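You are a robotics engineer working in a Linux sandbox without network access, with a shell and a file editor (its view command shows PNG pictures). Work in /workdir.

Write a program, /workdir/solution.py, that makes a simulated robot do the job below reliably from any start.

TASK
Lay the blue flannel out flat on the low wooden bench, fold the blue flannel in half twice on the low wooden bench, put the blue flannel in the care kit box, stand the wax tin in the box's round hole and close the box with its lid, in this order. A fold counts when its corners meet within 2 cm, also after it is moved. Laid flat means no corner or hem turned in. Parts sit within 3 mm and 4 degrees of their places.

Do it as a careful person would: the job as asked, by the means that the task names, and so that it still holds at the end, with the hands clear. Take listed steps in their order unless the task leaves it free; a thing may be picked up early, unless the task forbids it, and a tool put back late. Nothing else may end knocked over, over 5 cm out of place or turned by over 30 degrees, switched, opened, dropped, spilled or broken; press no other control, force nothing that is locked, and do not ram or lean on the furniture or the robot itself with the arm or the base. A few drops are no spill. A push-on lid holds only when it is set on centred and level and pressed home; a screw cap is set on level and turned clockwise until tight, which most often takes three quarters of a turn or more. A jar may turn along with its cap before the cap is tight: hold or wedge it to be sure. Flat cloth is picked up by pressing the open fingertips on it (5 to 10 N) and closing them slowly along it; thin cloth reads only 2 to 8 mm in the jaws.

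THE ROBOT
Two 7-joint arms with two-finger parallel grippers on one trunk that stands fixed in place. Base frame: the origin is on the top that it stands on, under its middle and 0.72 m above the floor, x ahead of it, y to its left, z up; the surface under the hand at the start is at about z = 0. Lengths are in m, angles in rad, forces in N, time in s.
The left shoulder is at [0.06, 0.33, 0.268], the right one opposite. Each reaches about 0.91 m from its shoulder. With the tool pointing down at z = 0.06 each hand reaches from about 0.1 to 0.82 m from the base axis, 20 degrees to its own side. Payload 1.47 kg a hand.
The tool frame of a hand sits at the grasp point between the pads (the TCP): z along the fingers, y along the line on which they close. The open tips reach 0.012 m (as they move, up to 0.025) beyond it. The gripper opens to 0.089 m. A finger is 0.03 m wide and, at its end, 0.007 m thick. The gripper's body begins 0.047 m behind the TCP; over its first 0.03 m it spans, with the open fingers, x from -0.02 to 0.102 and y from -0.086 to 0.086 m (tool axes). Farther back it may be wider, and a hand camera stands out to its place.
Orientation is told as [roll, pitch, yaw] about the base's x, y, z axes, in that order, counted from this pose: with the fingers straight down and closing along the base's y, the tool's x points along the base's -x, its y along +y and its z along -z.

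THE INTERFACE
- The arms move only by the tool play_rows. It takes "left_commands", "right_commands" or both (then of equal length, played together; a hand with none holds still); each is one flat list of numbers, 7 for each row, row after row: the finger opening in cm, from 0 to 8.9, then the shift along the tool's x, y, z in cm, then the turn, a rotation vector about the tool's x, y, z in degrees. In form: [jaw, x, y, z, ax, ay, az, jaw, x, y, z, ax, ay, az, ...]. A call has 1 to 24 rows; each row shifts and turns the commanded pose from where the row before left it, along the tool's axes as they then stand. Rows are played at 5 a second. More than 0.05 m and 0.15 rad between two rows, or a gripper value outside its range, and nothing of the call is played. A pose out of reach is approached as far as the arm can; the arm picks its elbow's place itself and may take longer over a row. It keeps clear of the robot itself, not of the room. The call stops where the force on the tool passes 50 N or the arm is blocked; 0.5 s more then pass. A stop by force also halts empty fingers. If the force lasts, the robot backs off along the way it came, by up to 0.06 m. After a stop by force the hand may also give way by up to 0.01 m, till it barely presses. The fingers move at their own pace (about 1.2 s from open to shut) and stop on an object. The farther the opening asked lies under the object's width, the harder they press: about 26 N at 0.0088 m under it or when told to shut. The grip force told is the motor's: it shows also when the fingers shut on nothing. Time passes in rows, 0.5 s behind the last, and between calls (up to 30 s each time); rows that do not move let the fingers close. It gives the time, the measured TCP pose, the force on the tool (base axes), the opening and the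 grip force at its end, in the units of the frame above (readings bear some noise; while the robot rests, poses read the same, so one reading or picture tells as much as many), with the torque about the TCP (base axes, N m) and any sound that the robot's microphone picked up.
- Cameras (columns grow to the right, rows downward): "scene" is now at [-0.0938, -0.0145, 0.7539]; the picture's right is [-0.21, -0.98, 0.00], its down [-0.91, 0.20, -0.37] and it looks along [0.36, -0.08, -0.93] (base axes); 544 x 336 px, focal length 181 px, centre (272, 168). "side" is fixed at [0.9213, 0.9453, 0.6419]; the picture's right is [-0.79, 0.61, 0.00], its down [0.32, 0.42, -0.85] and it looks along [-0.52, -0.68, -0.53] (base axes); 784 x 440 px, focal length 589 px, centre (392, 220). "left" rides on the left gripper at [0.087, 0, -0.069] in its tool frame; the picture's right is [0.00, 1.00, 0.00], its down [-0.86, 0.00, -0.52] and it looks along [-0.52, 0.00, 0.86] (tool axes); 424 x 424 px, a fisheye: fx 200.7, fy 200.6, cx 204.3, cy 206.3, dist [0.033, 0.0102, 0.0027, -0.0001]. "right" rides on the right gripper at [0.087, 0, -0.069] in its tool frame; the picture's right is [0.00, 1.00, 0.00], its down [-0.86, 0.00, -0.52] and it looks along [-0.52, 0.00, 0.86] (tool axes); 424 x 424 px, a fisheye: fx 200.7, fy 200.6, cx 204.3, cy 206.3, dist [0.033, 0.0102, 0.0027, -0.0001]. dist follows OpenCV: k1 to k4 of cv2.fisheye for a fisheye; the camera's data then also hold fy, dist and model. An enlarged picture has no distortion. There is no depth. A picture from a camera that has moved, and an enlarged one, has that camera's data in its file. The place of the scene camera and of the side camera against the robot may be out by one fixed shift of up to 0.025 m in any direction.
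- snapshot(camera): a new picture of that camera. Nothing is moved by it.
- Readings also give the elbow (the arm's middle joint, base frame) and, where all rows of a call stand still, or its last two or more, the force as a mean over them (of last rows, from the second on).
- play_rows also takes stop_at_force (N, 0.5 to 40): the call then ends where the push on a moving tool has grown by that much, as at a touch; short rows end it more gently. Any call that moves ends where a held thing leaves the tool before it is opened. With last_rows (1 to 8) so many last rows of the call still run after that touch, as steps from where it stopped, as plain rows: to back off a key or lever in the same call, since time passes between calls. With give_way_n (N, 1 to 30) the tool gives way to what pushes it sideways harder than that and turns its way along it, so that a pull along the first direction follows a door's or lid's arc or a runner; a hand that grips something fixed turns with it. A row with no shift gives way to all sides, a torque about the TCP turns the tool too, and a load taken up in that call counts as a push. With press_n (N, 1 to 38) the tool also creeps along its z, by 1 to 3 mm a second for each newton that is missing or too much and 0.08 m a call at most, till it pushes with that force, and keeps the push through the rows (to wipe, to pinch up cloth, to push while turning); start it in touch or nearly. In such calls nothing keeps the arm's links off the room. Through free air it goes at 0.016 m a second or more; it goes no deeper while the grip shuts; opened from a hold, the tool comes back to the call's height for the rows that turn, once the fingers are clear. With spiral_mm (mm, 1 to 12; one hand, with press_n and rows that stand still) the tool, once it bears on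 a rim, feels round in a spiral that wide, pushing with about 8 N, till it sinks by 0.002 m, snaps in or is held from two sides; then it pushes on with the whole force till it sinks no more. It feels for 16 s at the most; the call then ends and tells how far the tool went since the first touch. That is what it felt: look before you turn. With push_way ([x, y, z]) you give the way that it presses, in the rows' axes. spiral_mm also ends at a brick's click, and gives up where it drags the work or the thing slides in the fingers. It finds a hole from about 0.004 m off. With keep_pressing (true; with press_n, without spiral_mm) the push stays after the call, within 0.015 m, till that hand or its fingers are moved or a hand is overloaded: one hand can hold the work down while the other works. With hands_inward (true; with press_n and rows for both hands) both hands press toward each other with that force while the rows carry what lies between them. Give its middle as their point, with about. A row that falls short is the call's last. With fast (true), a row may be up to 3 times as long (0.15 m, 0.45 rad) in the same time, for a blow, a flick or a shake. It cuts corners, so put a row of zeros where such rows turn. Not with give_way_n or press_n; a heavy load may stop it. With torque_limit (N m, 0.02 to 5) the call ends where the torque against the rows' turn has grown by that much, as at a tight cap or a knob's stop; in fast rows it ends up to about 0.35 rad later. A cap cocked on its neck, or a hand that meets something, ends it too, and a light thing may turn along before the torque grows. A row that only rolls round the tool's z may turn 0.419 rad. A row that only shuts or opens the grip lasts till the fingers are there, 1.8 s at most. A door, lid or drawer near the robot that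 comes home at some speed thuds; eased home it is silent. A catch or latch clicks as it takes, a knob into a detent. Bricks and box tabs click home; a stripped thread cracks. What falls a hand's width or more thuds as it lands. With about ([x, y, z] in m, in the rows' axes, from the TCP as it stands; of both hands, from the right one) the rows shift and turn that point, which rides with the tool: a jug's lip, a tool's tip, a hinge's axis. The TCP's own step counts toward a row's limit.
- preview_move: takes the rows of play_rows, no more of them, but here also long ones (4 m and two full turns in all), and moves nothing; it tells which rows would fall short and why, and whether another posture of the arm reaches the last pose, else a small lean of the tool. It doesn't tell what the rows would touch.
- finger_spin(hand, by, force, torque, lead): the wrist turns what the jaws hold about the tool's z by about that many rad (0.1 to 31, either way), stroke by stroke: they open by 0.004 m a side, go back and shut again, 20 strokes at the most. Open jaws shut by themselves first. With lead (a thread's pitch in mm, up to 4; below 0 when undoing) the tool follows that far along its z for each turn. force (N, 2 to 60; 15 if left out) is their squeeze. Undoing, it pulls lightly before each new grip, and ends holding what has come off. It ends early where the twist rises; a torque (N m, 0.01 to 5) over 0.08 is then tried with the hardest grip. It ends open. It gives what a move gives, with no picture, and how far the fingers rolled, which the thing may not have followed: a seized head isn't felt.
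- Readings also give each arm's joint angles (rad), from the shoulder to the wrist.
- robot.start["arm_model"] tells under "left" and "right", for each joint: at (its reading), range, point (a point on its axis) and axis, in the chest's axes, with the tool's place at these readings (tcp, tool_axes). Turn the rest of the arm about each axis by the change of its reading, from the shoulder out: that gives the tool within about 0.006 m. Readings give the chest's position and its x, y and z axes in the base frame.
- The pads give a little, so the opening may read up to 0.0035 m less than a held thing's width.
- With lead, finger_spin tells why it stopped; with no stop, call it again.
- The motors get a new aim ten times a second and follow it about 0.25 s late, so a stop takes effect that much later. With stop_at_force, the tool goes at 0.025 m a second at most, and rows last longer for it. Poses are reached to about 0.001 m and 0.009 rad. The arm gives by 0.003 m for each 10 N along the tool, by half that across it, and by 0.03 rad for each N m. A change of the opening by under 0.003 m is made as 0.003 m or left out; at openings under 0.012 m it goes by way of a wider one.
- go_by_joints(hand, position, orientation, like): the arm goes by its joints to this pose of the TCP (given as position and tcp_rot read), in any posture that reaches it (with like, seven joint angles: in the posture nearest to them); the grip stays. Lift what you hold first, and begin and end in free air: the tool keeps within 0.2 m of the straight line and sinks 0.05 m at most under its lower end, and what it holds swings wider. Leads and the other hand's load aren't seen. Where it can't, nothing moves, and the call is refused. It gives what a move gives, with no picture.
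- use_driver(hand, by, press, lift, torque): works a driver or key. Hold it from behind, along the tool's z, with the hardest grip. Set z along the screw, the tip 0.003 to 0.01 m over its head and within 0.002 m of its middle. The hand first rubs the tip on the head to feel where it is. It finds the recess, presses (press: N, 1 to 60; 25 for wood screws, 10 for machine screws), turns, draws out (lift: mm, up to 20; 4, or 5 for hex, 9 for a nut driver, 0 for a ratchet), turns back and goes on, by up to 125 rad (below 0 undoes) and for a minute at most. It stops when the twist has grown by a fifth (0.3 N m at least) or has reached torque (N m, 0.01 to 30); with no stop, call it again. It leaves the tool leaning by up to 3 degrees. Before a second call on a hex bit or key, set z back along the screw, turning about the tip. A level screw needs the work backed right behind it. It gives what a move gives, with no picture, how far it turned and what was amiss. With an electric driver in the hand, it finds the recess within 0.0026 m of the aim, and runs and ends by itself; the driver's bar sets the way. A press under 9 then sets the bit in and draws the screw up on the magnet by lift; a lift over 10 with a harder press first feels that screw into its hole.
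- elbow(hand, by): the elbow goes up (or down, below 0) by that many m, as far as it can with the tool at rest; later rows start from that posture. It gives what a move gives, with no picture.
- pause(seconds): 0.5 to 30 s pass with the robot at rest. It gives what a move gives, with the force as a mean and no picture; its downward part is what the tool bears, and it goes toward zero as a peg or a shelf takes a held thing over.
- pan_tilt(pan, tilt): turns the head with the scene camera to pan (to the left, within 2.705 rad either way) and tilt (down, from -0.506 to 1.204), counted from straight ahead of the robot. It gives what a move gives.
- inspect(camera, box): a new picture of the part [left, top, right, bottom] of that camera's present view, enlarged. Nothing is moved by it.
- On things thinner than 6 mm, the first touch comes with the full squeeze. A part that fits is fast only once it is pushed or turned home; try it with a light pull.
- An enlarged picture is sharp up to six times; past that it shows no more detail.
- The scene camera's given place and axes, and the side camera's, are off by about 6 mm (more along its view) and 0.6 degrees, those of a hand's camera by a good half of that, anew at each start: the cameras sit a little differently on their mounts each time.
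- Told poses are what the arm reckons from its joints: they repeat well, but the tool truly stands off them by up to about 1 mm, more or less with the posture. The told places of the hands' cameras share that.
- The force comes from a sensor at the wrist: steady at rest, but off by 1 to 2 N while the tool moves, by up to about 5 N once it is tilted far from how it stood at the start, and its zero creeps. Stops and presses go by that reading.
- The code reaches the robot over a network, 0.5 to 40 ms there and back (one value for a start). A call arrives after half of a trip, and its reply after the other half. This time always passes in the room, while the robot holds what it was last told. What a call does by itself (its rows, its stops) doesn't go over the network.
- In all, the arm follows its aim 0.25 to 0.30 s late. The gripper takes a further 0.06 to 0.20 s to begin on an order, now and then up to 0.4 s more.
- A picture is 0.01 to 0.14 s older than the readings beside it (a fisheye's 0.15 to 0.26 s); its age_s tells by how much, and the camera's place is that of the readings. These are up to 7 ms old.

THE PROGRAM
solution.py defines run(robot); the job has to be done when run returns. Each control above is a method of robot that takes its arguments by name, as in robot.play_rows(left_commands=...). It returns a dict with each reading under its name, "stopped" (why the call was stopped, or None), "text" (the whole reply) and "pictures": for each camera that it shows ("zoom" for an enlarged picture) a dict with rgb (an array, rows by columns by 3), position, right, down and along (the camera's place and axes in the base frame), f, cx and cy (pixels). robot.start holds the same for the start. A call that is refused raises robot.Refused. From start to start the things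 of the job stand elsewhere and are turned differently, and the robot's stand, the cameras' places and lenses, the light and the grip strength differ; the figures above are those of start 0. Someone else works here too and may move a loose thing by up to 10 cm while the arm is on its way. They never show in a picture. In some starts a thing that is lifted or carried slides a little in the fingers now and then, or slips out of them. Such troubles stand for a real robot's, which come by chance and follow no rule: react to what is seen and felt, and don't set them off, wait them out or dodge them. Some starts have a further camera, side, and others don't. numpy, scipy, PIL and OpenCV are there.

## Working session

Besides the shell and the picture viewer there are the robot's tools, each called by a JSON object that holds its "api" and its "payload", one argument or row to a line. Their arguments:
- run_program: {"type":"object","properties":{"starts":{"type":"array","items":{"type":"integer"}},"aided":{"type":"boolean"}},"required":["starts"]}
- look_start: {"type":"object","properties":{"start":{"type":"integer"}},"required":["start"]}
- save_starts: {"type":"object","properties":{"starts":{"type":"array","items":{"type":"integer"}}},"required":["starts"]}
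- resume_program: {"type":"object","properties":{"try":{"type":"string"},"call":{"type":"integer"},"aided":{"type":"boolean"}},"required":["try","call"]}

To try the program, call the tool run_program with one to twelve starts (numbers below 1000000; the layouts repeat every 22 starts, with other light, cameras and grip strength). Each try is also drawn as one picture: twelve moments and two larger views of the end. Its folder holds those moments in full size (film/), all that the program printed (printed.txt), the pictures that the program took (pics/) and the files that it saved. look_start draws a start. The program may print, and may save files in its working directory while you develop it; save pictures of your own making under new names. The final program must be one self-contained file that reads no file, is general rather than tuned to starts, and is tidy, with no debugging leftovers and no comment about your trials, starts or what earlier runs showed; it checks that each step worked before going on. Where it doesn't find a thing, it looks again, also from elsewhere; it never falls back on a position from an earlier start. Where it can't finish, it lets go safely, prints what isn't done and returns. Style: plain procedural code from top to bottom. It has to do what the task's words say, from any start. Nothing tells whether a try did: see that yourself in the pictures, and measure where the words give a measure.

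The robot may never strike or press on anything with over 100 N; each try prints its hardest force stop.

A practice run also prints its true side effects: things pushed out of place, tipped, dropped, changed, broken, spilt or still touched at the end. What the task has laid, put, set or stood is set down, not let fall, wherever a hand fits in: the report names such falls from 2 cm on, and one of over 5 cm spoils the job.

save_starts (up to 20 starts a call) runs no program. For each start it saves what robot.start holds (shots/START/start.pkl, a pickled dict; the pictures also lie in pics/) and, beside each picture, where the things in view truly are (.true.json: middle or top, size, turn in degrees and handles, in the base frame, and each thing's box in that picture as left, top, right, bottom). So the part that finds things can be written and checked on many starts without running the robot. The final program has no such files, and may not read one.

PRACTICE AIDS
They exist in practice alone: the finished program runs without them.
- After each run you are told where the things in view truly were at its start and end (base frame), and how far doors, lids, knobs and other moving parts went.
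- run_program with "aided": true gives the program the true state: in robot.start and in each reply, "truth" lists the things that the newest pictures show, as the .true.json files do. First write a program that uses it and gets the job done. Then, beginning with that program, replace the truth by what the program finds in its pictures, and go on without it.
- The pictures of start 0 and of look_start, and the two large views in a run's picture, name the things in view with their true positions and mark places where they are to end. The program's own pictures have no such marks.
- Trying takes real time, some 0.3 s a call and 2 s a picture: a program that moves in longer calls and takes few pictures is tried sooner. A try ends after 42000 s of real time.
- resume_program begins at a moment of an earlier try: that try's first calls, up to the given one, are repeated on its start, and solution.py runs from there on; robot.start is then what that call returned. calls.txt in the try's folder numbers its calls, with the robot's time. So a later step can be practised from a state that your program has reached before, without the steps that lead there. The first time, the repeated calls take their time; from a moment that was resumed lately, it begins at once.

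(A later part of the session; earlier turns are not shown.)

```bash
cd /workdir && cat src/plan.py src/find.py src/e7.py build.py ed.py
```

```text
# ---------------------------------------------------------------- where to work

def rectangle(centre, yaw, size):
    """Corners, counter-clockwise."""
    a, b = heading(yaw) * size[0] / 2, left_of(heading(yaw)) * size[1] / 2
    return np.asarray(centre)[..., None, :2] + np.stack([a + b, b - a, -a - b, a - b], -2)


def outside(shape, other):
    """How far the points of other lie beyond the best-parting edge of a convex, counter-clockwise shape."""
    edges = np.roll(shape, -1, -2) - shape
    edges = edges / np.linalg.norm(edges, axis=-1, keepdims=True)
    return cross(other[..., None, :, :] - shape[..., :, None, :], edges[..., :, None, :]).min(-1).max(-1)


def inside(shape, other):
    """How far all points of other lie within a convex, counter-clockwise shape."""
    edges = np.roll(shape, -1, 0) - shape
    return (cross(edges[:, None], other[..., None, :, :] - shape[:, None]) / np.linalg.norm(edges, axis=1)[:, None]).min((-2, -1))


def shapes_gap(a, b):
    return np.maximum(outside(a, b), outside(b, a))


def footprint(name):
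    return rectangle(AT[name], AT[name][2], BOX)


def things():
    """The outlines of all that stands on the bench but the flannel."""
    return [footprint("box"), footprint("lid"), rectangle(AT["tin"], 0, (2 * TIN_RADIUS,) * 2), rectangle((0, 0), 0, (0.18, 0.12)),
            *(rectangle(SHOULDER[hand], 0, (0.13, 0.13)) for hand in HANDS)]


def clearance(shapes):
    """How far convex shapes stay from the things on the bench, and inside the part of it that those things mark out."""
    bench = cv2.convexHull(np.vstack(things()).astype(np.float32))[:, 0].astype(float)
    return np.min([0.02 + inside(bench, shapes)] + [shapes_gap(shapes, thing) for thing in things()], 0)


def finger_room(p):
    """The gap between the fingers of a hand that stands on the bench and the things on it."""
    return min(shapes_gap(rectangle(p, p[3], (0.03, p[6] + 0.02)), thing) for thing in things())


def point_gaps(points, shape):
    """How far each point lies outside a convex, counter-clockwise shape."""
    return outside(shape, points[..., None, :])


def places(yaws):
    """A grid of places in front of the robot, each with all these directions."""
    x, y, yaw = (g.ravel() for g in np.meshgrid(np.arange(0.24, 0.56, 0.01), np.arange(-0.3, 0.31, 0.01), yaws))
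    return np.stack([x, y], 1), heading(yaw)


def work_place(trailing):
    """Where to lay the flannel: its middle and the direction from the right hand to the left. trailing is +1 where the
    flannel is to lie to the left of that direction, else -1."""
    centre, along = places(np.radians(np.arange(0, 181, 7.5)))
    across = along * SIDE / 2
    ahead = left_of(across)
    front, rear = (1.3, 1.0) if trailing > 0 else (1.0, 1.3)
    room = clearance(centre[:, None] + np.stack([across + front * ahead, front * ahead - across, -across - rear * ahead, across - rear * ahead], 1))
    back = trailing * ahead
    arms = np.min([pair_room(centre + 0.9 * across + k * back, centre - 0.9 * across + k * back) for k in (1.5, -0.9)], 0)
    for hand, sign in zip(HANDS, (1, -1)):
        arms = np.minimum(arms, 0.665 - np.linalg.norm(centre + 0.9 * sign * across + 1.5 * back - SHOULDER[hand], axis=1))
    best = (np.minimum(room, arms + 0.015) + 0.1 * np.minimum(arms, 0.05) + 0.1 * np.minimum(room, 0.05)).argmax()
    log("work place", centre[best], along[best], "room", room[best], "arms", arms[best])
    return centre[best], along[best]


def drag_end(hand, anchor, start):
    """Where a hand can drag the flannel to, away from the anchor, so that it trails over free bench within the other hand's reach."""
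    way = heading(np.radians(np.arange(0, 360, 5)))
    end, tail, side = anchor + 0.37 * way, anchor + 0.1 * way, 0.07 * left_of(way)
    room = clearance(np.stack([end + side, tail + side, tail - side, end - side], 1))
    arms = pair_room(end, tail) if hand == "left" else pair_room(tail, end)
    best = (np.minimum(np.minimum(room, arms), 0.03) - 0.05 * np.linalg.norm(end - start, axis=1)).argmax()
    log("drag end", hand, anchor, end[best], room[best], arms[best])
    return end[best]


def spun(vectors, turn):
    vectors = np.asarray(vectors)
    return vectors[..., :1] * heading(turn) + vectors[..., 1:] * left_of(heading(turn))


def arm_room(paths, period):
    """The room for both arms and wrists along paths, given by stop and by choice. The hands may be turned by whole periods."""
    rooms = [pair_room(*(paths[hand][..., :2] + 0.3 * toward_of(paths[hand]) for hand in HANDS)).min(0)]
    for hand, path in paths.items():
        turns = wrist_turn(hand, path)
        rooms.append(0.12 * (2.85 - np.ptp(turns, axis=0) / 2 - np.abs(wrap((turns.max(0) + turns.min(0)) / 2, period))))
    return np.min(rooms, 0)


def side_by_side(ends, across, opening=0.06):
    """The grips for the second fold, at the two long edges of the doubled flannel. The hands turn their cameras away from
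    each other and lean outward, so that the pads' outer corners bear on the edges."""
    return {hand: pose(ends[hand] - 0.017 * sign * across, 0.012, angle_of(-sign * across), opening, 0.25 * sign * across) for hand, sign in zip(HANDS, (1, -1))}


def second_room(middle, across):
    """The room for the grips of the second fold; across leads from the right hand to the left."""
    grips = side_by_side({"left": middle + SIDE / 4 * across, "right": middle - SIDE / 4 * across}, across)
    return arm_room({hand: grip[None] for hand, grip in grips.items()}, 2 * np.pi)


def before_second(middle, way):
    """How well a first fold that lies here suits the second."""
    return np.minimum(np.maximum(second_room(middle, way), second_room(middle, -way)), 0.025)


def way_into_box():
    """The middle of the felt, and the way to it over the box's near wall."""
    forward = heading(AT["box"][2])
    return AT["box"][:2] - 0.035 * left_of(forward), forward * np.sign(forward @ AT["box"][:2])


def before_box(middle, way):
    """How well a second fold that lies here suits being drawn into the box by its crease."""
    felt, forward = way_into_box()
    return 0.15 * np.minimum(((felt - 0.17 * forward - middle) * way).sum(-1), 0.08) + 0.015 * way @ forward


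def landing_place(grips, landing, outlook):
    """Where to lay a fold down: its middle, the way from there to its crease, and how far the hands turn meanwhile."""
    pivot, across = (grips["left"][:2] + grips["right"][:2]) / 2, grips["left"][:2] - grips["right"][:2]
    turns = angle_of(across) + np.radians(np.arange(-67.5, 68, 7.5))
    middle, way = places(np.r_[turns - np.pi / 2, turns + np.pi / 2])
    turn, length = wrap(angle_of(left_of(way)) - angle_of(across), np.pi), np.linalg.norm(across) + 0.03
    paths = {hand: np.array([np.broadcast_to(grip, (len(turn), 7))] + [
        pose(middle + (CREASE - behind) * way + spun(grip[:2] - pivot, turn), z, grip[3] + turn, 0, spun(toward_of(grip), turn) + tip * way)
        for behind, z, tip in (landing[0], (-0.03, 0.01, landing[-1][2]))]) for hand, grip in grips.items()}
    rooms = np.array([clearance(rectangle(middle - 0.01 * way, angle_of(way), (0.2, length))),
                      shapes_gap(rectangle(middle + 0.1 * way, angle_of(way), (0.14, length)), footprint("box")),
                      arm_room(paths, 2 * np.pi if grips["left"][4:6].any() else np.pi)])
    best = (2 * np.minimum(rooms.min(0), 0.02) + 0.1 * np.minimum(rooms, 0.06).sum(0) + outlook(middle, way) - 0.003 * np.abs(turn)).argmax()
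    log("landing", middle[best], "way %.0f turn %.0f" % (np.degrees(angle_of(way[best])), np.degrees(turn[best])), rooms[:, best], outlook(middle[best], way[best]).round(3))
    return middle[best], way[best], turn[best]

# ---------------------------------------------------------------- looking for things

SWEEPS = ([(0.69, 0.27), (0.47, 0.05), (0.25, -0.17)], [(0.3, 0.45), (0.55, -0.05), (0.22, 0.02)])
MIDDLE = np.array([0.45, 0.05])


def sweep(k):
    """Pictures of the whole bench, from high up."""
    TAG[0] = "sweep"
    return [look_down(xy, 0.42, -2.4, ahead=0.04) for xy in SWEEPS[k % 2]]


def guess(name, pics, centre, half):
    """A thing's place in these pictures, or None. The lid may lie on the bench, on the box or against it."""
    rough, fit, heights = {"box": (rough_box, fit_box, [RIM]), "lid": (rough_lid, fit_lid, [LID_TOP, LID_SEATED, 0.03]),
                           "tin": (rough_tin, fit_rings, [TIN_TOP, TIN_TOP + 0.01])}[name]
    best, most = None, -1.0
    for z in heights:
        place = rough(pics, centre, half, z)
        if place is not None:
            place, share = fit(pics, place)
            best, most = (place, share) if share > most else (best, most)
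        if most > 0.7:
            break
    return best, most


def search(name, pics=None):
    """The rough place of a thing, wherever on the bench it is."""
    for k in range(4):
        pics = pics or sweep(k)
        if name == "flannel":
            views = [view for view in (cloth_view(pic, pic["position"], 0.45) for pic in pics) if view]
            place = max(views, key=lambda view: view["area"] * (1 + view["whole"]))["centre"] if views else None
        else:
            place = guess(name, pics, MIDDLE, 0.55)[0]
        if place is not None:
            return place
        pics = None
    raise Trouble("the %s is nowhere to be seen" % name)


def locate(name, yaw=None):
    """Measures the box, the lid or the tin from above; returns that picture."""
    for k in range(5):
        TAG[0] = name
        pic = look_down(AT[name], 0.22 if name == "tin" else 0.33, yaw, aside=(0, 0, 0.03, -0.03, 0)[k])
        place, share = guess(name, [pic], AT[name], 0.3)
        if place is None or (k == 2 and share < 0.4):
            AT[name] = search(name)
            continue
        moved, AT[name] = np.linalg.norm(place[:2] - AT[name][:2]), place
        check(name, place, share)
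        if moved < 0.03 and share > (0.5 if k < 3 else 0.25):
            return pic
    raise Trouble("could not measure the " + name)


def margin_round(outline, margin):
    out = outline - outline.mean(0)
    return np.c_[outline + margin * out / np.linalg.norm(out, axis=1)[:, None], np.zeros(len(out))]


def see_flannel(height):
    """A view of the whole flannel from above, from an enlarged picture if that shows it whole."""
    for _ in range(5):
        TAG[0] = "flannel"
        z = 0.012 if "box" in AT and point_gaps(AT["flannel"], footprint("box")) < 0 else 0.002
        view = cloth_view(look_down(AT["flannel"], height), AT["flannel"], z=z)
        if view is None:
            AT["flannel"] = search("flannel")
            continue
        AT["flannel"] = (view["outline"].min(0) + view["outline"].max(0)) / 2
        if view["whole"]:
            TAG[0] = "zoom"
            close = cloth_view(enlarged(view["pic"], margin_round(view["outline"], 0.02)), AT["flannel"], z=z)
            return close if close and close["whole"] else view
        height = min(height + 0.06, 0.45)
    raise Trouble("could not see the whole flannel")


def circle(hand, outline, enlarge=True):
    """Plain and enlarged pictures of what lies within an outline, from up to four sides."""
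    centre, radius = cv2.minEnclosingCircle(outline.astype(np.float32))
    centre, height = np.array(centre), np.clip(2 * radius + 0.05, 0.28, 0.4)
    turns = angle_of(centre - SHOULDER[hand]) - 1.0 - 0.95 * np.arange(4)
    plain, close = [], []
    for yaw, ahead, aside, higher in zip(turns, (0.07, 0.04, 0.03, 0.08), (0.06, -0.06, 0.06, -0.06), (0.04, 0, 0, 0.04)):
        p = look_pose(hand, centre, height + higher, yaw, ahead, aside)
        if holds(other(hand)) and route_gap([(hand, p)]) < 0.015:
            continue
        TAG[0] = "survey"
        plain.append(look_from(hand, p))
        TAG[0] = "close"
        if enlarge:
            close.append(enlarged(plain[-1], margin_round(outline, 0.02)))
    if not MOUNT[hand].any():
        calibrate(hand, ROBOT["bench pictures"] + plain, centre)
        ROBOT["bench pictures"] += plain
    return plain, close


def corners_around(hand, outline):
    """The likely corners of the flannel within an outline, and the flannel's own outline."""
    plain, close = ([view for view in (cloth_view(pic, outline.mean(0), 0.32) for pic in pics) if view] for pics in circle(hand, outline))
    if not plain:
        raise Trouble("the flannel is not where it was")
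    corners = likely_corners(close)
    note_corners(corners)
    return corners, max(plain, key=lambda view: view["area"] * (1 + view["whole"]))["outline"]


def find_things(pics):
    for name in ("box", "lid", "tin"):
        AT[name] = search(name, pics)
        check(name, AT[name], 1)


def survey():
    """Finds all four things, and how the left camera sits on its hand."""
    pics = sweep(0)
    learn_bench(pics)
    ROBOT["bench pictures"] = list(pics)
    AT["flannel"] = search("flannel", pics)
    for k in range(3):
        circle("left", rectangle(AT["flannel"] + 0.1 * np.sign(k) * heading(2.5 * k), 0, (0.2, 0.2)), enlarge=False)
        if MOUNT["left"].any():
            return find_things(pics)
    raise Trouble("could not find how the camera sits on the hand")

ORDER = XORDER

def run(robot):
    ROBOT.update(robot.start, robot=robot)
    k = int(np.argmin(np.linalg.norm(np.array(ORDER) - robot.start["left_position"], axis=1)))
    V.update({"inset": (0.012, 0.015)[k // 6 % 2], "stroke n": (4, 6)[k // 3 % 2], "inside": 0.032, "limit": 300, "go on": 1, "tries": 4, "level": 0.04, "level1": k % 2,
              "openings": np.roll((0.05, 0.065, 0.08), -k)})
    V.update(XVAR)
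    log(k, V); print("k", k)
    failed = False
    for part in (survey, pack_flannel, lambda: persist(place_tin, "tin"), lambda: failed or persist(place_lid, "lid")):
        try:
            part()
        except Trouble as e:
            note_trouble(e); free_hands(); failed = True; V["tries"] = 2
            if part is pack_flannel and not V.get("go on"): break
        except Exception:
            log(traceback.format_exc()); STAT.append(traceback.format_exc()[-150:])
            free_hands(); break
        STAT.append("@%.0f\n" % ROBOT["clock"])
    travel({})
    log("STAT", *STAT)
    print("real", round(time.time() - T0))
import sys,pickle,ast
main=sys.argv[1]; starts=[int(a) for a in sys.argv[2:]]
import os
parts=['head','devlog','vis','clothvis','motion','rigid','plan','find','clothact','rigidact',main]
s='\n'.join(open(f'/workdir/src/{p}.py').read() for p in parts)
s=s.replace('XORDER',str([pickle.load(open(f'/workdir/shots/{i}/start.pkl','rb'))['left_position'] for i in starts]))
s=s.replace('XVAR',os.environ.get('VAR','{}'))
ast.parse(s); open('/workdir/solution.py','w').write(s)
def sub(path, old, new, count=1):
    path='/workdir/src/'+path+'.py'; s=open(path).read()
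    assert old in s, (path, old[:60])
    open(path,'w').write(s.replace(old,new,count))
def cut(path, start, end, new):
    path='/workdir/src/'+path+'.py'; s=open(path).read(); a=s.index(start); b=s.index(end,a) if end else len(s)
    open(path,'w').write(s[:a]+new+s[b:])
```

```bash
cd /workdir && cat src/rigidact.py src/clothvis.py; grep -n "def stretch_hem" -A45 src_028/clothact.py
```

```text
# ---------------------------------------------------------------- handling the tin and the lid

def grasp(grip, least, most):
    """Comes down on a thing, shuts the left hand on it and checks its width."""
    must(move({"left": changed(grip, z=grip[2] + 0.03)}))
    must(move({"left": grip}, step=0.01, stop_at_force=8))
    must(move({"left": changed(grip, jaw=0)}, rest=2))
    note_bite(["left"])
    if not least < width("left") < most:
        raise Trouble("the fingers missed")


def seat(goal):
    """Lowers what the left hand holds to the goal, feeling for the way in if it meets an edge. Returns how far it stays above."""
    must(move({"left": changed(goal, z=goal[2] + 0.014)}, step=0.02, rest=1))
    move({"left": changed(goal, z=goal[2] - 0.004)}, step=0.002, stop_at_force=4)
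    STAT.append("touch%.1f" % (1000 * (measured("left")[2] - goal[2])))
    if measured("left")[2] > goal[2] + 0.002:
        play({"left": [measured("left")] * 3}, press_n=8, spiral_mm=5)
        STAT.append("spiral%.1f" % (1000 * (measured("left")[2] - goal[2])))
    return measured("left")[2] - goal[2]


def release():
    p = changed(measured("left"), jaw=width("left") + 0.022)
    must(move({"left": p}, rest=2))
    must(move({"left": leaned("left", changed(p, z=max(p[2] + 0.05, 0.1), toward=(0, 0)))}, step=0.02))


def height_at(xy, about, yaw, press):
    """Presses on a top with the shut fingertips and tells how high it is."""
    p = leaned("left", pose(xy, about, yaw, 0))
    travel({"left": changed(p, z=about + 0.06)})
    must(move({"left": changed(p, z=about + 0.016)}, step=0.01, jaw_step=0.02, rest=1))
    move({"left": changed(p, z=about - 0.008)}, step=0.002, stop_at_force=3)
    top = measured("left")[2]
    if press:
        play({"left": [measured("left")] * 8}, press_n=press)
        top = min(top, measured("left")[2] + 0.0003 * press)
    STAT.append("top%.1f" % (1000 * top))
    must(move({"left": changed(p, z=about + 0.06, jaw=0.02)}, step=0.02))
    return top


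def place_tin():
    """Tells whether the tin stands in the hole; if not, carries it there, low over the bench."""
    end_yaw = best_turn("left", pose(AT["box"], 0.1, AT["box"][2] + np.pi / 2, 0), 2 * np.pi)[3]
    locate("box", end_yaw)
    hole, outward = placed(AT["box"], HOLE), left_of(heading(AT["box"][2]))
    end_yaw += wrap(angle_of(outward) - end_yaw)
    boxed = point_gaps(AT["tin"][:2], footprint("box")) < 0.03
    yaw = end_yaw if boxed else within_turn("left", AT["tin"][:2], end_yaw + wrap(angle_of(-AT["tin"][:2]) - end_yaw))
    locate("tin", yaw)
    tin, top = AT["tin"][:2].copy(), TIN_TOP
    boxed = point_gaps(tin, footprint("box")) < 0
    if boxed:
        top = height_at(tin, TIN_TOP + FLOOR, end_yaw, 0)
        STAT.append("tin off%.1f" % (1000 * np.linalg.norm(tin - hole[:2])))
        if top < TIN_TOP + FLOOR + 0.0015 and np.linalg.norm(tin - hole[:2]) < 0.012:
            return True
    grip = pose(tin, top - 0.014 - 0.005 * (not boxed), yaw, 0.078)
    must(move({"left": changed(grip, z=0.08)}))
    grasp(grip, 0.046, 0.056)
    ready = pose(hole[:2] + 0.087 * outward, 0.03, end_yaw, 0)
    if boxed:
        path = [changed(grip, z=0.07, jaw=0), changed(ready, z=0.07)]
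    else:
        along = heading(AT["box"][2]) * np.clip((tin - ready[:2]) @ heading(AT["box"][2]), -0.19, 0.19)
        path = [changed(grip, z=0.03, jaw=0), changed(ready, xy=ready[:2] + along)]
    AT["tin"][:2] = (tin + ready[:2]) / 2
    must(move({"left": path + [ready]}, step=0.03, rest=1))
    AT["tin"][:2] = ready[:2]
    TAG[0] = "tin held"
    pic, hand = picture("left"), measured("left")
    held, plain = fit_rings([pic], np.r_[hand[:2], 0, hand[2] + top - grip[2]], lifts=np.arange(-0.008, 0.005, 0.002))
    hole, plainer = fit_rings([pic], np.r_[hole[:2], 0, INSERT], (HOLE_RADIUS,))
    foot = held[3] - TIN_TOP - hand[2]
    STAT.append("held x%.1f z%.1f s%.2f/%.2f" % ((held[:2] - hand[:2]) @ outward * 1000, foot * 1000, plain, plainer))
    if min(plain, plainer) < 0.5 or np.linalg.norm(held[:2] - hand[:2]) > 0.008:
        raise Trouble("the tin has slid in the fingers")
    goal = leaned("left", pose(hole[:2] + hand[:2] - held[:2], FLOOR - foot, hand[3], 0))
    must(move({"left": [changed(p, z=RIM + 0.005 - foot) for p in (ready, goal)]}, step=0.025))
    AT["tin"][:2] = hole[:2]
    seat(goal)
    release()
    return False


def lid_turns():
    """The hand's yaws at the lid and at the box, with the lid's short side along the hand's x."""
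    options = []
    for k, m in product(range(-4, 3), range(-4, 3)):
        path = [pose(AT["lid"], 0.1, AT["lid"][2] + k * np.pi, 0), pose(AT["box"], 0.1, AT["box"][2] + m * np.pi, 0)]
        options.append((10 * min(wrist_room("left", path), 0.9) - abs(path[1][3] - path[0][3]), path[0][3], path[1][3]))
    return max(options)[1:]


def see_lid():
    """Measures the lid from two places, with its height and its tilt. Returns the hand's yaw at the lid."""
    pic = locate("lid", lid_turns()[0])
    TAG[0] = "lid close"
    yaw = lid_turns()[0]
    near = look_from("left", leaned("left", pose(AT["lid"], AT["lid"][3] + 0.11, yaw, OPEN)))
    lid, share = fit_lid([pic, near], AT["lid"], np.eye(6))
    check("lid", lid, share)
    if share < 0.5:
        raise Trouble("the lid is not where it was")
    AT["lid"] = lid
    return lid_turns()[0]


def place_lid():
    """Tells whether the lid sits on the box; if not, sets it on, or else down in front of the box for a new start."""
    if point_gaps(AT["lid"][:2], footprint("box")) > 0.05:
        locate("box", lid_turns()[1])
    yaw, lid = see_lid(), AT["lid"].copy()
    end_yaw, on_bench = lid_turns()[1], lid[3] < LID_TOP + 0.005
    STAT.append("lid z%.1f t%.1f" % (1000 * lid[3], np.degrees(np.hypot(*lid[4:]))))
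    if abs(lid[3] - LID_SEATED) < 0.008 and np.hypot(*lid[4:]) < 0.05:
        spot = lid[:2] + 0.04 * unit(SHOULDER["left"] - lid[:2])
        if height_at(spot, LID_SEATED, angle_of(lid[:2] - spot) - np.pi / 2, 12) < LID_SEATED + 0.0018:
            return True
    grip = leaned("left", pose(placed(lid, [0, 0, 0.005]), max(lid[3], LID_TOP) + 0.005 if not on_bench else LID_TOP + 0.005, yaw, 0.06))
    must(move({"left": changed(grip, z=grip[2] + 0.06)}))
    grasp(grip, 0.012, 0.028)
    toward = heading(AT["box"][2]) * np.sign(heading(AT["box"][2]) @ AT["box"][:2])
    ready = pose(AT["box"][:2] - 0.27 * toward, 0.035, end_yaw, 0)
    goal = leaned("left", pose(AT["box"], LID_SEATED + 0.005, end_yaw, 0))
    if on_bench:
        AT["lid"][:2] = (lid[:2] + ready[:2]) / 2
        must(move({"left": [changed(grip, z=0.035, jaw=0), ready]}, step=0.025, turn=0.08, rest=1))
        AT["lid"][:3] = [*ready[:2], end_yaw]
        TAG[0] = "lid held"
        pic, hand = picture("left"), measured("left")
        held, share = fit_lid([pic], np.r_[hand[:2], hand[3], hand[2] - 0.005, 0, 0], np.vstack([np.r_[heading(hand[3]), 0, 0, 0, 0], np.eye(6)[2:5]]))
        check("lid", held, share)
        off = held[:2] - hand[:2]
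        STAT.append("held x%.1f z%.1f a%.1f s%.2f" % (off @ heading(hand[3]) * 1000, (held[3] - hand[2] + 0.005) * 1000, np.degrees(held[2] - hand[3]), share))
        if share < 0.75 or held[3] < hand[2] - 0.009 or np.linalg.norm(off) > 0.005:
            raise Trouble("the lid has slid in the fingers")
        goal = changed(goal, xy=goal[:2] - off, yaw=end_yaw - held[2] + hand[3])
        must(move({"left": [changed(ready, z=0.09), changed(goal, z=0.09)]}, step=0.03))
        if seat(goal) < 0.0035:
            AT["lid"] = np.r_[AT["box"][:3], LID_SEATED, 0, 0]
            release()
            return False
    must(move({"left": [changed(measured("left"), z=0.095), changed(ready, z=0.095), ready]}, step=0.025))
    AT["lid"] = np.r_[ready[:2], end_yaw, LID_TOP, 0, 0]
    free_hands()
    return False


def persist(step, what):
    """Repeats a step till it finds its work done."""
    for _ in range(V["tries"]):
        try:
            if step():
                return
        except Trouble as trouble:
            note_trouble(trouble)
            free_hands()
    raise Trouble(what)

# ---------------------------------------------------------------- seeing the flannel

def tints(image):
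    """Logarithms of green to red and of blue to green: colour, whatever the brightness."""
    image = cv2.GaussianBlur(image, (0, 0), 0.8) + 3
    return np.log(image[..., 1] / image[..., 0]), np.log(image[..., 2] / image[..., 1])


def cloth_mask(image, valid, least_blue):
    """The flannel in a top view: the bluish patch that holds the most plain blue."""
    green, blue = tints(image)
    core = valid & (blue > 0.03) & (green + blue > 0.15) & (image[..., 2] > 25)
    loose = (valid & (blue > least_blue) & (green + blue > -0.12)).astype(np.uint8)
    count, labels = cv2.connectedComponents(cv2.morphologyEx(loose, cv2.MORPH_OPEN, np.ones((2, 2))) & loose, connectivity=4)
    votes = np.bincount(labels[core], minlength=count)
    votes[0] = 0
    if votes.max() < 300:
        return np.zeros_like(loose)
    mask = cv2.dilate((labels == votes.argmax()).astype(np.uint8), np.ones((3, 3))) & loose
    outlines = cv2.findContours(mask, cv2.RETR_EXTERNAL, cv2.CHAIN_APPROX_NONE)[0]
    return cv2.drawContours(np.zeros_like(mask), [max(outlines, key=cv2.contourArea)], -1, 1, cv2.FILLED)


def outline_of(mask, points):
    """The outline of a mask in the base frame, counter-clockwise, a point every millimetre."""
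    cells = max(cv2.findContours(mask, cv2.RETR_EXTERNAL, cv2.CHAIN_APPROX_NONE)[0], key=len)[:, 0]
    line = gaussian_filter1d(points[cells[:, 1], cells[:, 0], :2], 1.0, axis=0, mode="wrap")
    if cross(line, np.roll(line, -1, 0)).sum() < 0:
        line = line[::-1]
    line = np.vstack([line, line[:1]])
    run = np.r_[0, np.cumsum(np.linalg.norm(np.diff(line, axis=0), axis=1))]
    at = np.arange(0, run[-1], 0.001)
    return np.stack([np.interp(at, run, line[:, 0]), np.interp(at, run, line[:, 1])], 1)


def cross(a, b):
    return a[..., 0] * b[..., 1] - a[..., 1] * b[..., 0]


def unit(v):
    return np.asarray(v, float) / (np.linalg.norm(v) + 1e-12)


def fit_line(points):
    """Middle, direction (from the first point to the last) and scatter of a run of points."""
    middle = points.mean(0)
    _, spread, axes = np.linalg.svd(points - middle, full_matrices=False)
    return middle, axes[0] * np.sign(axes[0] @ (points[-1] - points[0])), spread[1] / np.sqrt(len(points))


def meet(p, d, q, e):
    return p + d * cross(q - p, e) / (cross(d, e) + 1e-12)


def cloth_view(pic, centre, half=0.3, z=0.002):
    """What one picture shows of the flannel, or None."""
    image, valid, points = top_view(pic, centre, half, z)
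    least_blue = -0.13
    if "box" in AT:
        least_blue = np.where(point_gaps(points[..., :2], footprint("box")) < 0.004, 0.06, least_blue)
    mask = cloth_mask(image, valid, least_blue)
    if mask.sum() < 3000:
        return None
    outline = outline_of(mask, points)
    cells = np.round((outline - points[0, 0, :2]) / 0.001).astype(int).clip(0, len(mask) - 1)
    rim = cv2.erode(valid.astype(np.uint8), np.ones((7, 7)), borderValue=0)[cells[:, 0], cells[:, 1]] == 0
    return {"pic": pic, "eye": frame(pic)[0], "mask": mask, "points": points, "outline": outline, "rim": rim,
            "whole": not rim.any(), "area": mask.sum() * 1e-6, "centre": points[mask > 0][:, :2].mean(0)}


def straight_run(line, k, way):
    """The outline as it leaves its point k one way: a place on it, its direction, and for how many millimetres it is straight."""
    middle, direction, _ = fit_line(line[(k + way * np.arange(3, 17)) % len(line)])
    for length in range(20, 64, 4):
        longer = fit_line(line[(k + way * np.arange(3, length + 1)) % len(line)])
        if longer[2] > 0.0006 + 4e-6 * length:
            return middle, direction, length - 4
        if length <= 32:
            middle, direction, _ = longer
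    return middle, direction, 60


def tips_of(view):
    """The pointed places of the outline, each with the two hems that leave it, counter-clockwise first."""
    line = view["outline"]
    back, ahead = line - np.roll(line, 9, 0), np.roll(line, -9, 0) - line
    turn = np.arctan2(cross(back, ahead), (back * ahead).sum(1))
    tips = []
    for k in np.flatnonzero((turn > 0.65) & (turn == maximum_filter1d(turn, 17, mode="wrap")) & ~view["rim"]):
        (p, d, run_d), (q, e, run_e) = straight_run(line, k, 1), straight_run(line, k, -1)
        point, angle = meet(p, d, q, e), np.degrees(np.arccos(np.clip(d @ e, -1, 1)))
        blunt = np.linalg.norm(point - line[k])
        doubt = max(angle - 95, 0) / 25 + 600 * min(blunt, 0.01) - min(run_d, run_e) / 60
        tips.append({"point": point if blunt < 0.008 else line[k], "hems": np.array([d, e]), "runs": (run_d, run_e), "doubt": doubt, "eye": view["eye"]})
    return tips


def crossing(eyes, points):
    """Where the rays from these eyes through these points of the bench meet, and by how much they miss each other."""
    ways = np.c_[points, np.full(len(points), 0.002)] - eyes
    ways /= np.linalg.norm(ways, axis=1)[:, None]
    across = np.eye(3) - ways[:, :, None] * ways[:, None]
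    point = np.linalg.solve(across.sum(0) + np.diag([0, 0, 1e-4]), np.einsum("kij,kj->i", across, eyes))
    return point, np.linalg.norm(np.einsum("kij,kj->ki", across, point - eyes), axis=1).max()


def likely_corners(views):
    """The tips that several views show, the least doubtful first: a true corner lies on the bench, square and with straight
    hems, and the end of a fold doesn't."""
    groups = []
    for tip in sorted((tip for view in views for tip in tips_of(view)), key=lambda tip: tip["doubt"]):
        for group in groups:
            if (np.linalg.norm(group[0]["point"] - tip["point"]) < 0.014 and unit(group[0]["hems"].sum(0)) @ unit(tip["hems"].sum(0)) > 0.7
                    and not any(np.allclose(known["eye"], tip["eye"]) for known in group)):
                group.append(tip)
                break
        else:
            groups.append([tip])
    corners = []
    for group in (group for group in groups if len(group) > 1):
        every = {key: np.array([tip[key] for tip in group]) for key in group[0]}
        point, miss = crossing(every["eye"], every["point"])
        doubt = np.median(every["doubt"]) + 250 * np.clip(point[2], 0.002, 0.014) + 500 * miss + len(views) - len(group) - 1
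        corners.append({"point": point[:2], "hems": np.array([unit(hem) for hem in np.median(every["hems"], 0)]),
                        "runs": np.median(every["runs"], 0), "doubt": doubt})
    return sorted(corners, key=lambda corner: corner["doubt"])


def neighbours(corners, outline):
    """Pairs of corners that one hem may join, the likeliest first; each corner's side tells which of its hems that is."""
    line = gaussian_filter1d(outline, 4.0, axis=0, mode="wrap")
    at = [np.linalg.norm(line - corner["point"], axis=1).argmin() for corner in corners]
    pairs = []
    for (a, start), (b, end) in permutations(zip(corners, at), 2):
        count, chord = (end - start) % len(line), b["point"] - a["point"]
        path = np.vstack([a["point"], np.roll(line, -start, 0)[:count + 1], b["point"]])
        length, apart = np.linalg.norm(np.diff(path, axis=0), axis=1).sum(), np.linalg.norm(chord)
        straight = ramp(apart, 0.22, 0.27) * ramp(np.abs(cross(unit(chord), path - a["point"])).max(), 0.035, 0.015)
        passed = sum(max(3.5 - corner["doubt"], 0) for corner, k in zip(corners, at) if 15 < (k - start) % len(line) < count - 15)
        misfit = max(length - 0.305, 0) * 60 + max(0.22 - length, 0) * 30 + max(apart - 0.3, 0) * 200
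        pairs.append((a["doubt"] + b["doubt"] + misfit + passed - 3 * straight, dict(a, side=0), dict(b, side=1)))
    return sorted(pairs, key=lambda pair: pair[0])


def corners_of(view):
    """The four corners of a flannel that lies squarely, counter-clockwise, each from the two edges next to it."""
    line = view["outline"]
    rough = cv2.boxPoints(cv2.minAreaRect((line * 1000).astype(np.float32))).astype(float) / 1000
    if cross(rough[1] - rough[0], rough[2] - rough[1]) < 0:
        rough = rough[::-1]
    corners = []
    for k in range(4):
        ways = [unit(rough[(k + 1) % 4] - rough[k]), unit(rough[k - 1] - rough[k])]
        edges = []
        for way, inward in (ways, ways[::-1]):
            along, inside = (line - rough[k]) @ way, (line - rough[k]) @ inward
            near = (along > 0.018) & (along < 0.07) & (inside < np.minimum(0.8 * along, 0.035))
            edges.append(fit_line(line[near])[:2] if near.sum() > 15 else (rough[k], way))
        point = meet(*edges[0], *edges[1])
        corners.append(point if np.linalg.norm(point - rough[k]) < 0.05 else rough[k])
    return np.array(corners)


def side_lengths(corners):
    return np.linalg.norm(np.roll(corners, -1, 0) - corners, axis=1)


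def squarely(view):
    """Whether the outline has four corners and not much besides."""
    corners = corners_of(view)
    gaps = np.linalg.norm(view["outline"][:, None] - corners, axis=-1).min(0)
    return gaps.max() < 0.012 and inside(corners, view["outline"]) > -0.032


def folds_shown(view):
    """How many neat folds the outline tells of: 0 where the flannel lies flat, None where it is neither flat nor neatly folded."""
    corners = corners_of(view)
    sides, share = np.sort(side_lengths(corners)), view["area"] / SIDE**2
    short, long = np.sort(cv2.minAreaRect((view["outline"] * 1000).astype(np.float32))[1]) / 1000
    gap = np.linalg.norm(view["outline"][:, None] - corners, axis=-1).min(0).max()
    log("shape", "share %.3f" % share, sides, "rect %.3f %.3f gap %.4f" % (short, long, gap))
    if share > 0.975 and sides[0] > 0.285 and gap < 0.006:
        return 0
    if 0.47 < share and short < 0.159 and 0.288 < sides[2] and long < 0.312 and gap < 0.01:
        return 1
    if 0.235 < share and long < 0.166 and gap < 0.012:
        return 2
    return None
268:def stretch_hem(view):
269-    """Strokes the corners of the shortest hem outward under the shut fingertips."""
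270-    corners = corners_of(view)
271-    lengths = side_lengths(corners)
272-    pairs = [max(((k, (k + 1) % 4), ((k + 1) % 4, k)), key=lambda p: pair_room(corners[p[0]], corners[p[1]])) for k in range(4)]
273-    for k in np.argsort(lengths):
274-        paths = {}
275-        for hand, (end, far) in zip(HANDS, (pairs[k], pairs[k][::-1])):
276-            diagonal = unit(corners[end] - corners.mean(0))
277-            out = unit(diagonal + V["hemward"] * unit(corners[end] - corners[far]))
278-            start = corners[end] - 0.016 * diagonal
279-            strokes = [leaned(hand, pose(start + s * out, 0.007, angle_of(out) + np.pi / 2, 0)) for s in np.arange(0, 0.028 + 0.6 * (SIDE - lengths[k]), 0.002)]
280-            free = np.cumprod([finger_room(p) > 0.002 and reach_room(hand, p[:2]) > -0.06 for p in strokes]).sum()
281-            paths[hand] = [strokes[0], strokes[free - 1]] if free else None
282-        paths = all(paths.values()) and best_turns(paths)
283-        if paths:
284-            STAT.append("hem%.0f" % (1000 * lengths[k]))
285-            travel({hand: leaned(hand, changed(path[0], z=0.08)) for hand, path in paths.items()})
286-            come_down({hand: path[0] for hand, path in paths.items()})
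287-            play({hand: [path[0]] * 3 + list(np.linspace(path[0], path[1], 7)) for hand, path in paths.items()}, press_n=V["stroke n"])
288-            must(move({hand: [changed(measured(hand), z=0.04), leaned(hand, changed(measured(hand), z=0.1, jaw=0.04))] for hand in HANDS}))
289-            return
290-
291-
292-# ---------------------------------------------------------------- folding the flannel
293-
294-def tipped(p, way, angle):
295-    """The pose with the wrist tipped along way about the fingertips."""
296-    return pose_of(p[:3], Rot.from_rotvec(np.r_[left_of(way) * angle, 0]).as_matrix() @ tool_axes(p), p[3], p[6])
297-
298-
299-def leave_crease(hands, way, ahead, rise):
300-    """Opens the fingers backward and draws the hands away forward, so that the crease lies down."""
301-    paths = {}
302-    for hand in hands:
303-        p = changed(measured(hand), jaw=0.016)
304-        closing = tool_axes(p)[:, 1]
305-        p[:3] -= 0.004 * closing * np.sign(closing[:2] @ way)
306-        away = changed(p, xy=p[:2] + ahead * way, z=p[2] + rise)
307-        paths[hand] = [p, away, leaned(hand, changed(away, z=0.1, toward=(0, 0)))]
308-    must(move({hand: path[0] for hand, path in paths.items()}, rest=2))
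309-    must(move({hand: path[1:] for hand, path in paths.items()}, step=[0.008, 0.03]))
310-
311-
312-def fold(grips, take, middle, way, landing):
313-    """Takes the flannel on the line of the fold, lifts it till both halves hang, and lays them down together around middle.
```

```bash
cd /workdir && grep -n "^def " runs/024_start18/solution.py | sed -n 60,200p | tr '\n' ' '; echo; awk '/^def pinch/,/^def let_go/' runs/024_start18/solution.py; awk '/^def fold\(/,/^def into_box/' runs/024_start18/solution.py; awk '/^def run/,0' runs/024_start18/solution.py; ls runs
```

```text
571:def travel(goals): 584:def settle(hand, jaw): 589:def picture(camera, box=None): 596:def enlarged(pic, points): 604:def look_pose(hand, xy, height, yaw, ahead=None, aside=0.0): 614:def look_down(xy, height, yaw=None, **offsets): 636:def learn_bench(pics): 646:def mosaic(pics, centre, half, z, cell): 657:def ramp(value, low, high): 661:def mean_over(grid, patch): 665:def patch_axes(half, cell, yaw): 671:def stands_out(value, u, v, out, band): 679:def best_of(scores, points, yaws, z, least): 685:def rough_lid(pics, centre, half, z=LID_TOP): 698:def rough_box(pics, centre, half): 712:def rough_tin(pics, centre, half, z=TIN_TOP): 719:def placed(place, local): 725:def rectangle_edges(size): 737:def circle_edges(radius): 742:def find_steps(pic, points, normals, reach, tint): 755:def fit_edges(pics, place, edges, tint, free, reaches): 787:def hollow(edges, eye, depth): 794:def box_edges(eye): 802:def fit_box(pics, place): 806:def fit_lid(pics, place, free=(0, 1, 2)): 810:def fit_tin(pics, place, free=(0, 1)): 814:def fit_hole(pics, place, free=(0, 1)): 823:def rectangle(centre, yaw, size): 829:def outside(shape, other): 836:def inside(shape, other): 842:def shapes_gap(a, b): 846:def things(): 852:def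 clearance(shapes): 858:def finger_room(p): 863:def places(yaws): 869:def work_place(trailing): 886:def second_room(middle, across, way): 897:def strip_place(along_now): 923:def sweep(k): 929:def search(name, pics=None): 944:def locate(name, yaw=None, **offsets): 962:def see_flannel(height, tag="flannel"): 977:def see_closely(height, tag): 986:def circle_flannel(outline): 1002:def survey(): 1019:def must(stopped): 1024:def holds(hand): 1028:def come_down(grips): 1034:def squeeze(tracks, press): 1046:def pinch(grips, press=7): 1050:def scoop(hand, grip, inward, press=7): 1057:def let_go(hands, opening=0.035, way=(0.0, 0.0), press=0): 1068:def corner_grip(tip, yaw, opening, inset): 1078:def see_tip(hand, tip): 1094:def take_corner(hand, tip, yaw, look_first): 1107:def spread_plan(tips, body, first): 1131:def pull_taut(tops, middle, along): 1144:def spread(tips, first, plan): 1172:def draw_out(tip, anchor): 1189:def smooth(corners, pair): 1207:def tipped(p, way, angle): 1212:def laying(p, way, floor, lean, hang): 1218:def leave_crease(hands, way): 1231:def carried(p, pivot, to, turn): 1237:def fold(grips, middle, way, floor, lean, tag, hem_hand=None): 1275:def fold_first(corners): 1288:def edge_toward(view, corners, out): 1298:def stroke(paths, press): 1307:def bare_hem(view, crease_way): 1313:def fold_second(view, crease_way): 1328:def into_box(view, crease_way, first_way): 1358:def grasp(grip, least, most): 1368:def seat(goal, spiral, tag): 1381:def release(opening): 1387:def ring(place, radius): 1391:def see_hole(pic): 1400:def stand_tin(): 1429:def lid_turns(): 1438:def close_box(): 1477:def free_hands(): 1483:def run(robot): 
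def pinch(grips, press=7):
    squeeze({hand: list(np.linspace(g, changed(g, jaw=0), V.get("rows", 5))) for hand, g in grips.items()}, press)


def scoop(hand, grip, inward, press=7):
    """One finger holds the layers down while the other pushes their edge up against it."""
    jaws = list(np.arange(grip[6], 0.0125, -0.005)) + [0.0, 0.0]
    shut = [0.0] + [grip[6] - max(jaw, 0.007) for jaw in jaws[:-1]]
    squeeze({hand: [changed(grip, xy=grip[:2] + inward * by / 2, jaw=jaw) for jaw, by in zip(jaws, shut)]}, press)


def let_go(hands, opening=0.035, way=(0.0, 0.0), press=0):
def fold(grips, middle, way, floor, lean, tag, hem_hand=None):
    """Pinches the flannel on the line of the fold, lifts it till both halves hang, and lays them down together around middle."""
    pivot, across = (grips["left"][:2] + grips["right"][:2]) / 2, grips["left"][:2] - grips["right"][:2]
    turn = wrap(angle_of(left_of(way)) - angle_of(across), np.pi)
    paths = {}
    for hand, grip in grips.items():
        down = laying(carried(grip, pivot, middle + way * (SIDE / 4 - 0.008), turn), way, floor, lean, 0.158 - grip[6] / 2)
        top = changed(grip, z=down[0][2], jaw=0)
        paths[hand] = [grip, top, carried(top, pivot, (pivot + middle - 0.17 * way) / 2, turn / 2)] + down
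    paths = best_turns(paths)
    if paths is None:
        raise Trouble("the hands have no room to fold")
    log(tag, "paths", paths, way_gap(paths["left"], paths["right"]))
    travel({hand: changed(path[0], z=0.1) for hand, path in paths.items()})
    if hem_hand and V["seq"]:
        pinch({other(hem_hand): paths[other(hem_hand)][0]}, V[tag + "press"])
        spy(tag + " first", np.r_[pivot, 0.02], 0.17)
        pinch({hem_hand: paths[hem_hand][0]}, V[tag + "press"])
    else:
        pinch({hand: path[0] for hand, path in paths.items()}, V[tag + "press"])
    for opening in V["again"] if hem_hand else ():
        if width(hem_hand) > 0.0033:
            break
        spy(tag + " thin", np.r_[pivot, 0.02], 0.17)
        move({hem_hand: [changed(measured(hem_hand), z=0.012), changed(paths[hem_hand][0], z=0.02, jaw=opening)]}, rest=2)
        pinch({hem_hand: changed(paths[hem_hand][0], jaw=opening)}, V[tag + "press"])
    spy(tag + " pinched", np.r_[pivot, 0.02], 0.17)
    if not all(map(holds, HANDS)):
        raise Trouble("the fingers caught nothing")
    must(move({hand: path[1:4] for hand, path in paths.items()}, step=0.025, rest=2))
    show("lifted")
    spy(tag + " top", np.mean([path[3][:3] for path in paths.values()], 0) - [0, 0, 0.08], 0.2)
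    must(move({hand: path[4:] for hand, path in paths.items()}, step=0.02))
    spy(tag + " landed", np.r_[middle, 0.01], 0.18)
    leave_crease(HANDS, way)
    AT["flannel"] = middle


def fold_first(corners):
    """Folds the flannel so that the lower half stands out a little, for the second fold to take hold of. Returns the way
    from the open hems to the crease."""
    mids = (corners + np.roll(corners, -1, 0)) / 2
    k = max(range(4), key=lambda k: pair_room(mids[k], mids[k - 2]))
    along = unit(mids[k] - mids[k - 2])
    middle, way, side = strip_place(along)
    behind = -V["bias1"] * side * left_of(along)
    fold({hand: pose(mid + behind - sign * 0.012 * along, 0.007, angle_of(along), 0.045)
          for hand, mid, sign in zip(HANDS, (mids[k], mids[k - 2]), (1, -1))}, middle, way, 0.0, V["tip1"], "f1")
    return way


def edge_toward(view, corners, out):
    """The middle of the side of the folded flannel that faces about this way, on its very edge, and the side's normal."""
    sides = np.roll(corners, -1, 0) - corners
    k = cross(out, sides / np.linalg.norm(sides, axis=1)[:, None]).argmax()
    mid, out = corners[k] + sides[k] / 2, -left_of(unit(sides[k]))
    d = view["outline"] - mid
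    near = (np.abs(cross(out, d)) < 0.02) & (np.abs(d @ out) < 0.04)
    return mid + out * np.median(d[near] @ out), out


def stroke(paths, press):
    """Slides shut fingertips over the flannel, from the first pose of each path to the second."""
    travel({hand: changed(paths[hand][0], z=0.08) if hand in paths else parked(hand) for hand in HANDS})
    come_down({hand: path[0] for hand, path in paths.items()})
    play({hand: [path[0]] * 4 + list(np.linspace(path[0], path[1], 6)[1:]) + [path[1]] for hand, path in paths.items()}, press_n=press)
    spy("stroked", np.r_[np.mean([path[1][:2] for path in paths.values()], 0), 0.01], 0.17)
    move({hand: changed(measured(hand), z=0.08) for hand in paths})


def bare_hem(view, crease_way):
    """Slides the upper layer a little toward the crease, which bares the lower layer's hem."""
    hem, out = edge_toward(view, corners_of(view), -crease_way)
    stroke({"left": best_turn("left", [pose(hem - k * out, 0.007, angle_of(out) + np.pi / 2, 0) for k in (V["stroke at"], V["stroke at"] + V["stroke"])])}, 3)


def fold_second(view, crease_way):
    """Folds the doubled flannel. The hands lean outward, so that the pads' outer corners bear on the crease and on the lower hem."""
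    corners = corners_of(view)
    crease, hem = (edge_toward(view, corners, sign * crease_way)[0] for sign in (1, -1))
    middle = (crease + hem) / 2
    ends = sorted([(crease, V["crease in"]), (hem, V["hem in"])], key=lambda end: -end[0][1])
    across = unit(ends[0][0] - ends[1][0])
    way = -left_of(across)
    log("second", crease, hem, way)
    grips = {hand: pose(edge - sign * (0.0132 + inset) * across - V["bias2"] * way, 0.0105, angle_of(-sign * across), V["open2"], V["lean2"] * sign * across)
             for hand, (edge, inset), sign in zip(HANDS, ends, (1, -1))}
    fold(grips, middle - V["pull2"] * way, way, V["floor2"], V["tip2"], "f2", HANDS[ends[1][0] is hem])
    return way


def into_box(view, crease_way, first_way):
def run(robot):
    ROBOT.update(robot.start, robot=robot)
    JAW.update({h: width(h) for h in HANDS})
    MOUNT.update(left=np.array([0.0007, 0, -0.0018, 0.0017, 0.0031, -0.0021]), right=np.array([-0.0024, -0.002, -0.0096, -0.0003, 0.004, -0.002]))
    AT.update(box=np.array([0.686, 0.254, np.pi / 4, RIM, 0, 0]), lid=np.array([0.208, -0.213, np.pi / 4, LID_TOP, 0, 0]), tin=np.array([0.12, -0.018, 0, TIN_TOP, 0, 0]), flannel=np.array([0.429, 0.087]))
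    V.update({"f1press": 7, "f2press": 7, "bias1": 0.0057, "bias2": 0.0025, "crease in": 0.004, "hem in": 0.001, "open2": 0.045, "lean2": 0.22, "inside": 0.035, "lean3": 0.07, "end": 0.045, "press3": 8})
    SIDECAM["side"] = {k: np.array(v) for k, v in {'position': [1.352, 0.3699, 0.5947], 'right': [-0.126, 0.992, 0.0], 'down': [0.4617, 0.0586, -0.8851], 'along': [-0.8781, -0.1115, -0.4654], 'f': 604.4, 'cx': 392.0, 'cy': 220.0}.items()}
    if type(robot).__name__ == "Mock": SIDECAM.clear()
    if type(robot).__name__ == "Mock": robot.cloth = rectangle(AT["flannel"], 0.72, (0.295, 0.295)); robot.box[:2] = AT["box"][:2]
    try:
        way = np.array([-0.3315, 0.9434]); AT["flannel"] = np.array([0.4, 0.08])
        V.update({"stroke at": 0.02, "stroke": 0, "hem in": -0.002, "lean2": 0.25, "inside": 0.042, "bias2": 0.0, "pull2": 0.04, "floor2": 0.003, "tip2": 0.7, "back": 0.004, "iron": 0.025, "rise": 0.006,
                  "mode": "scoop", "shift": 0.03, "hang3": 0.14, "end": 0.055, "dir": -1, "lay": ((0.19, 0.175, 0.6), (0.15, 0.15, 0.6), (0.04, 0.045, 0.5), (0, 0.015, 0.5))})
        V.update({"seq": 1, "again": (0.06, 0.075), "hem in": 0.004, "open2": 0.048})
        V.update({"open2": 0.066, "shift": 0.015, "inside": 0.052, "spies": (2, 4, 5, 6), "over": ((-0.2, 0.04, 0), (-0.135, 0.085, 0), (-0.07, 0.085, 0), (0.02, 0.05, 0), (0.062, 0.017, 0.2))})
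        V.update({"open2": 0.041, "tip2": 0.35, "pull2": 0.0, "shift": 0.03, "inside": 0.042, "unroll": 0.045, "press4": 3, "again": (0.045, 0.06),
                  "over": ((-0.17, 0.04, 0), (-0.135, 0.08, 0), (-0.07, 0.08, 0), (0.0, 0.05, 0), (0.04, 0.014, 0.0))})
        V.update({"tip2": 0.6, "pull2": 0.01, "shift": 0.015, "inside": 0.03,
                  "over": ((-0.17, 0.035, 0), (-0.135, 0.07, 0), (-0.07, 0.07, 0), (0.01, 0.05, 0), (0.055, 0.016, 0.0))})
        V.update({})
        if type(robot).__name__ == "Mock": robot.cloth = rectangle(AT["flannel"], 0.33, (0.295, 0.148))
        view = see_closely(0.33, "fold1"); cloth_stat("fold1")
        if V["stroke"]:
            bare_hem(view, way)
            view = see_closely(0.33, "bared"); cloth_stat("bared"); log(corners_of(view), way)
        second = fold_second(view, way)
        view = see_closely(0.25, "fold2"); d, o = cloth_stat("fold2"); log(corners_of(view), way)
        if d[-1] < 0.04 or type(robot).__name__ == "Mock":
            V.update(iron=0.02, rise=0.025)
            into_box(view, second, way)
            see_closely(0.27, "boxed"); cloth_stat("boxed")
    except Trouble as e:
        STAT.append(str(e)[:100]); log(traceback.format_exc())
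        free_hands()
    print(*STAT, "real", round(time.time() - T0))
003_start4
004_start1
004_start20
004_start6
004_start9
005_start2
006_start0
006_start1
006_start10
006_start11
006_start12
006_start13
006_start2
006_start3
006_start4
006_start5
006_start7
006_start8
007_start0
007_start1
007_start10
007_start11
007_start12
007_start13
007_start2
007_start3
007_start4
007_start5
007_start7
007_start8
008_start0
008_start14
008_start15
008_start16
008_start17
008_start18
008_start19
008_start20
008_start21
008_start6
008_start7
008_start9
009_start18
010_start18
011_start18
012_start18
013_start18
014_start18
015_start18
016_start18
017_start18
018_start18
019_start18
020_start18
021_start18
022_start18
023_start18
024_start18
025_start18
026_start18
027_start18
028_start0
028_start1
028_start10
028_start11
028_start2
028_start3
028_start4
028_start5
028_start6
028_start7
028_start8
028_start9
029_start0
029_start1
029_start10
029_start11
029_start2
029_start3
029_start4
029_start5
029_start6
029_start7
029_start8
029_start9
030_start0
031_start4
032_start0
032_start1
032_start10
032_start11
032_start2
032_start3
032_start4
032_start5
032_start6
032_start7
032_start8
032_start9
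```

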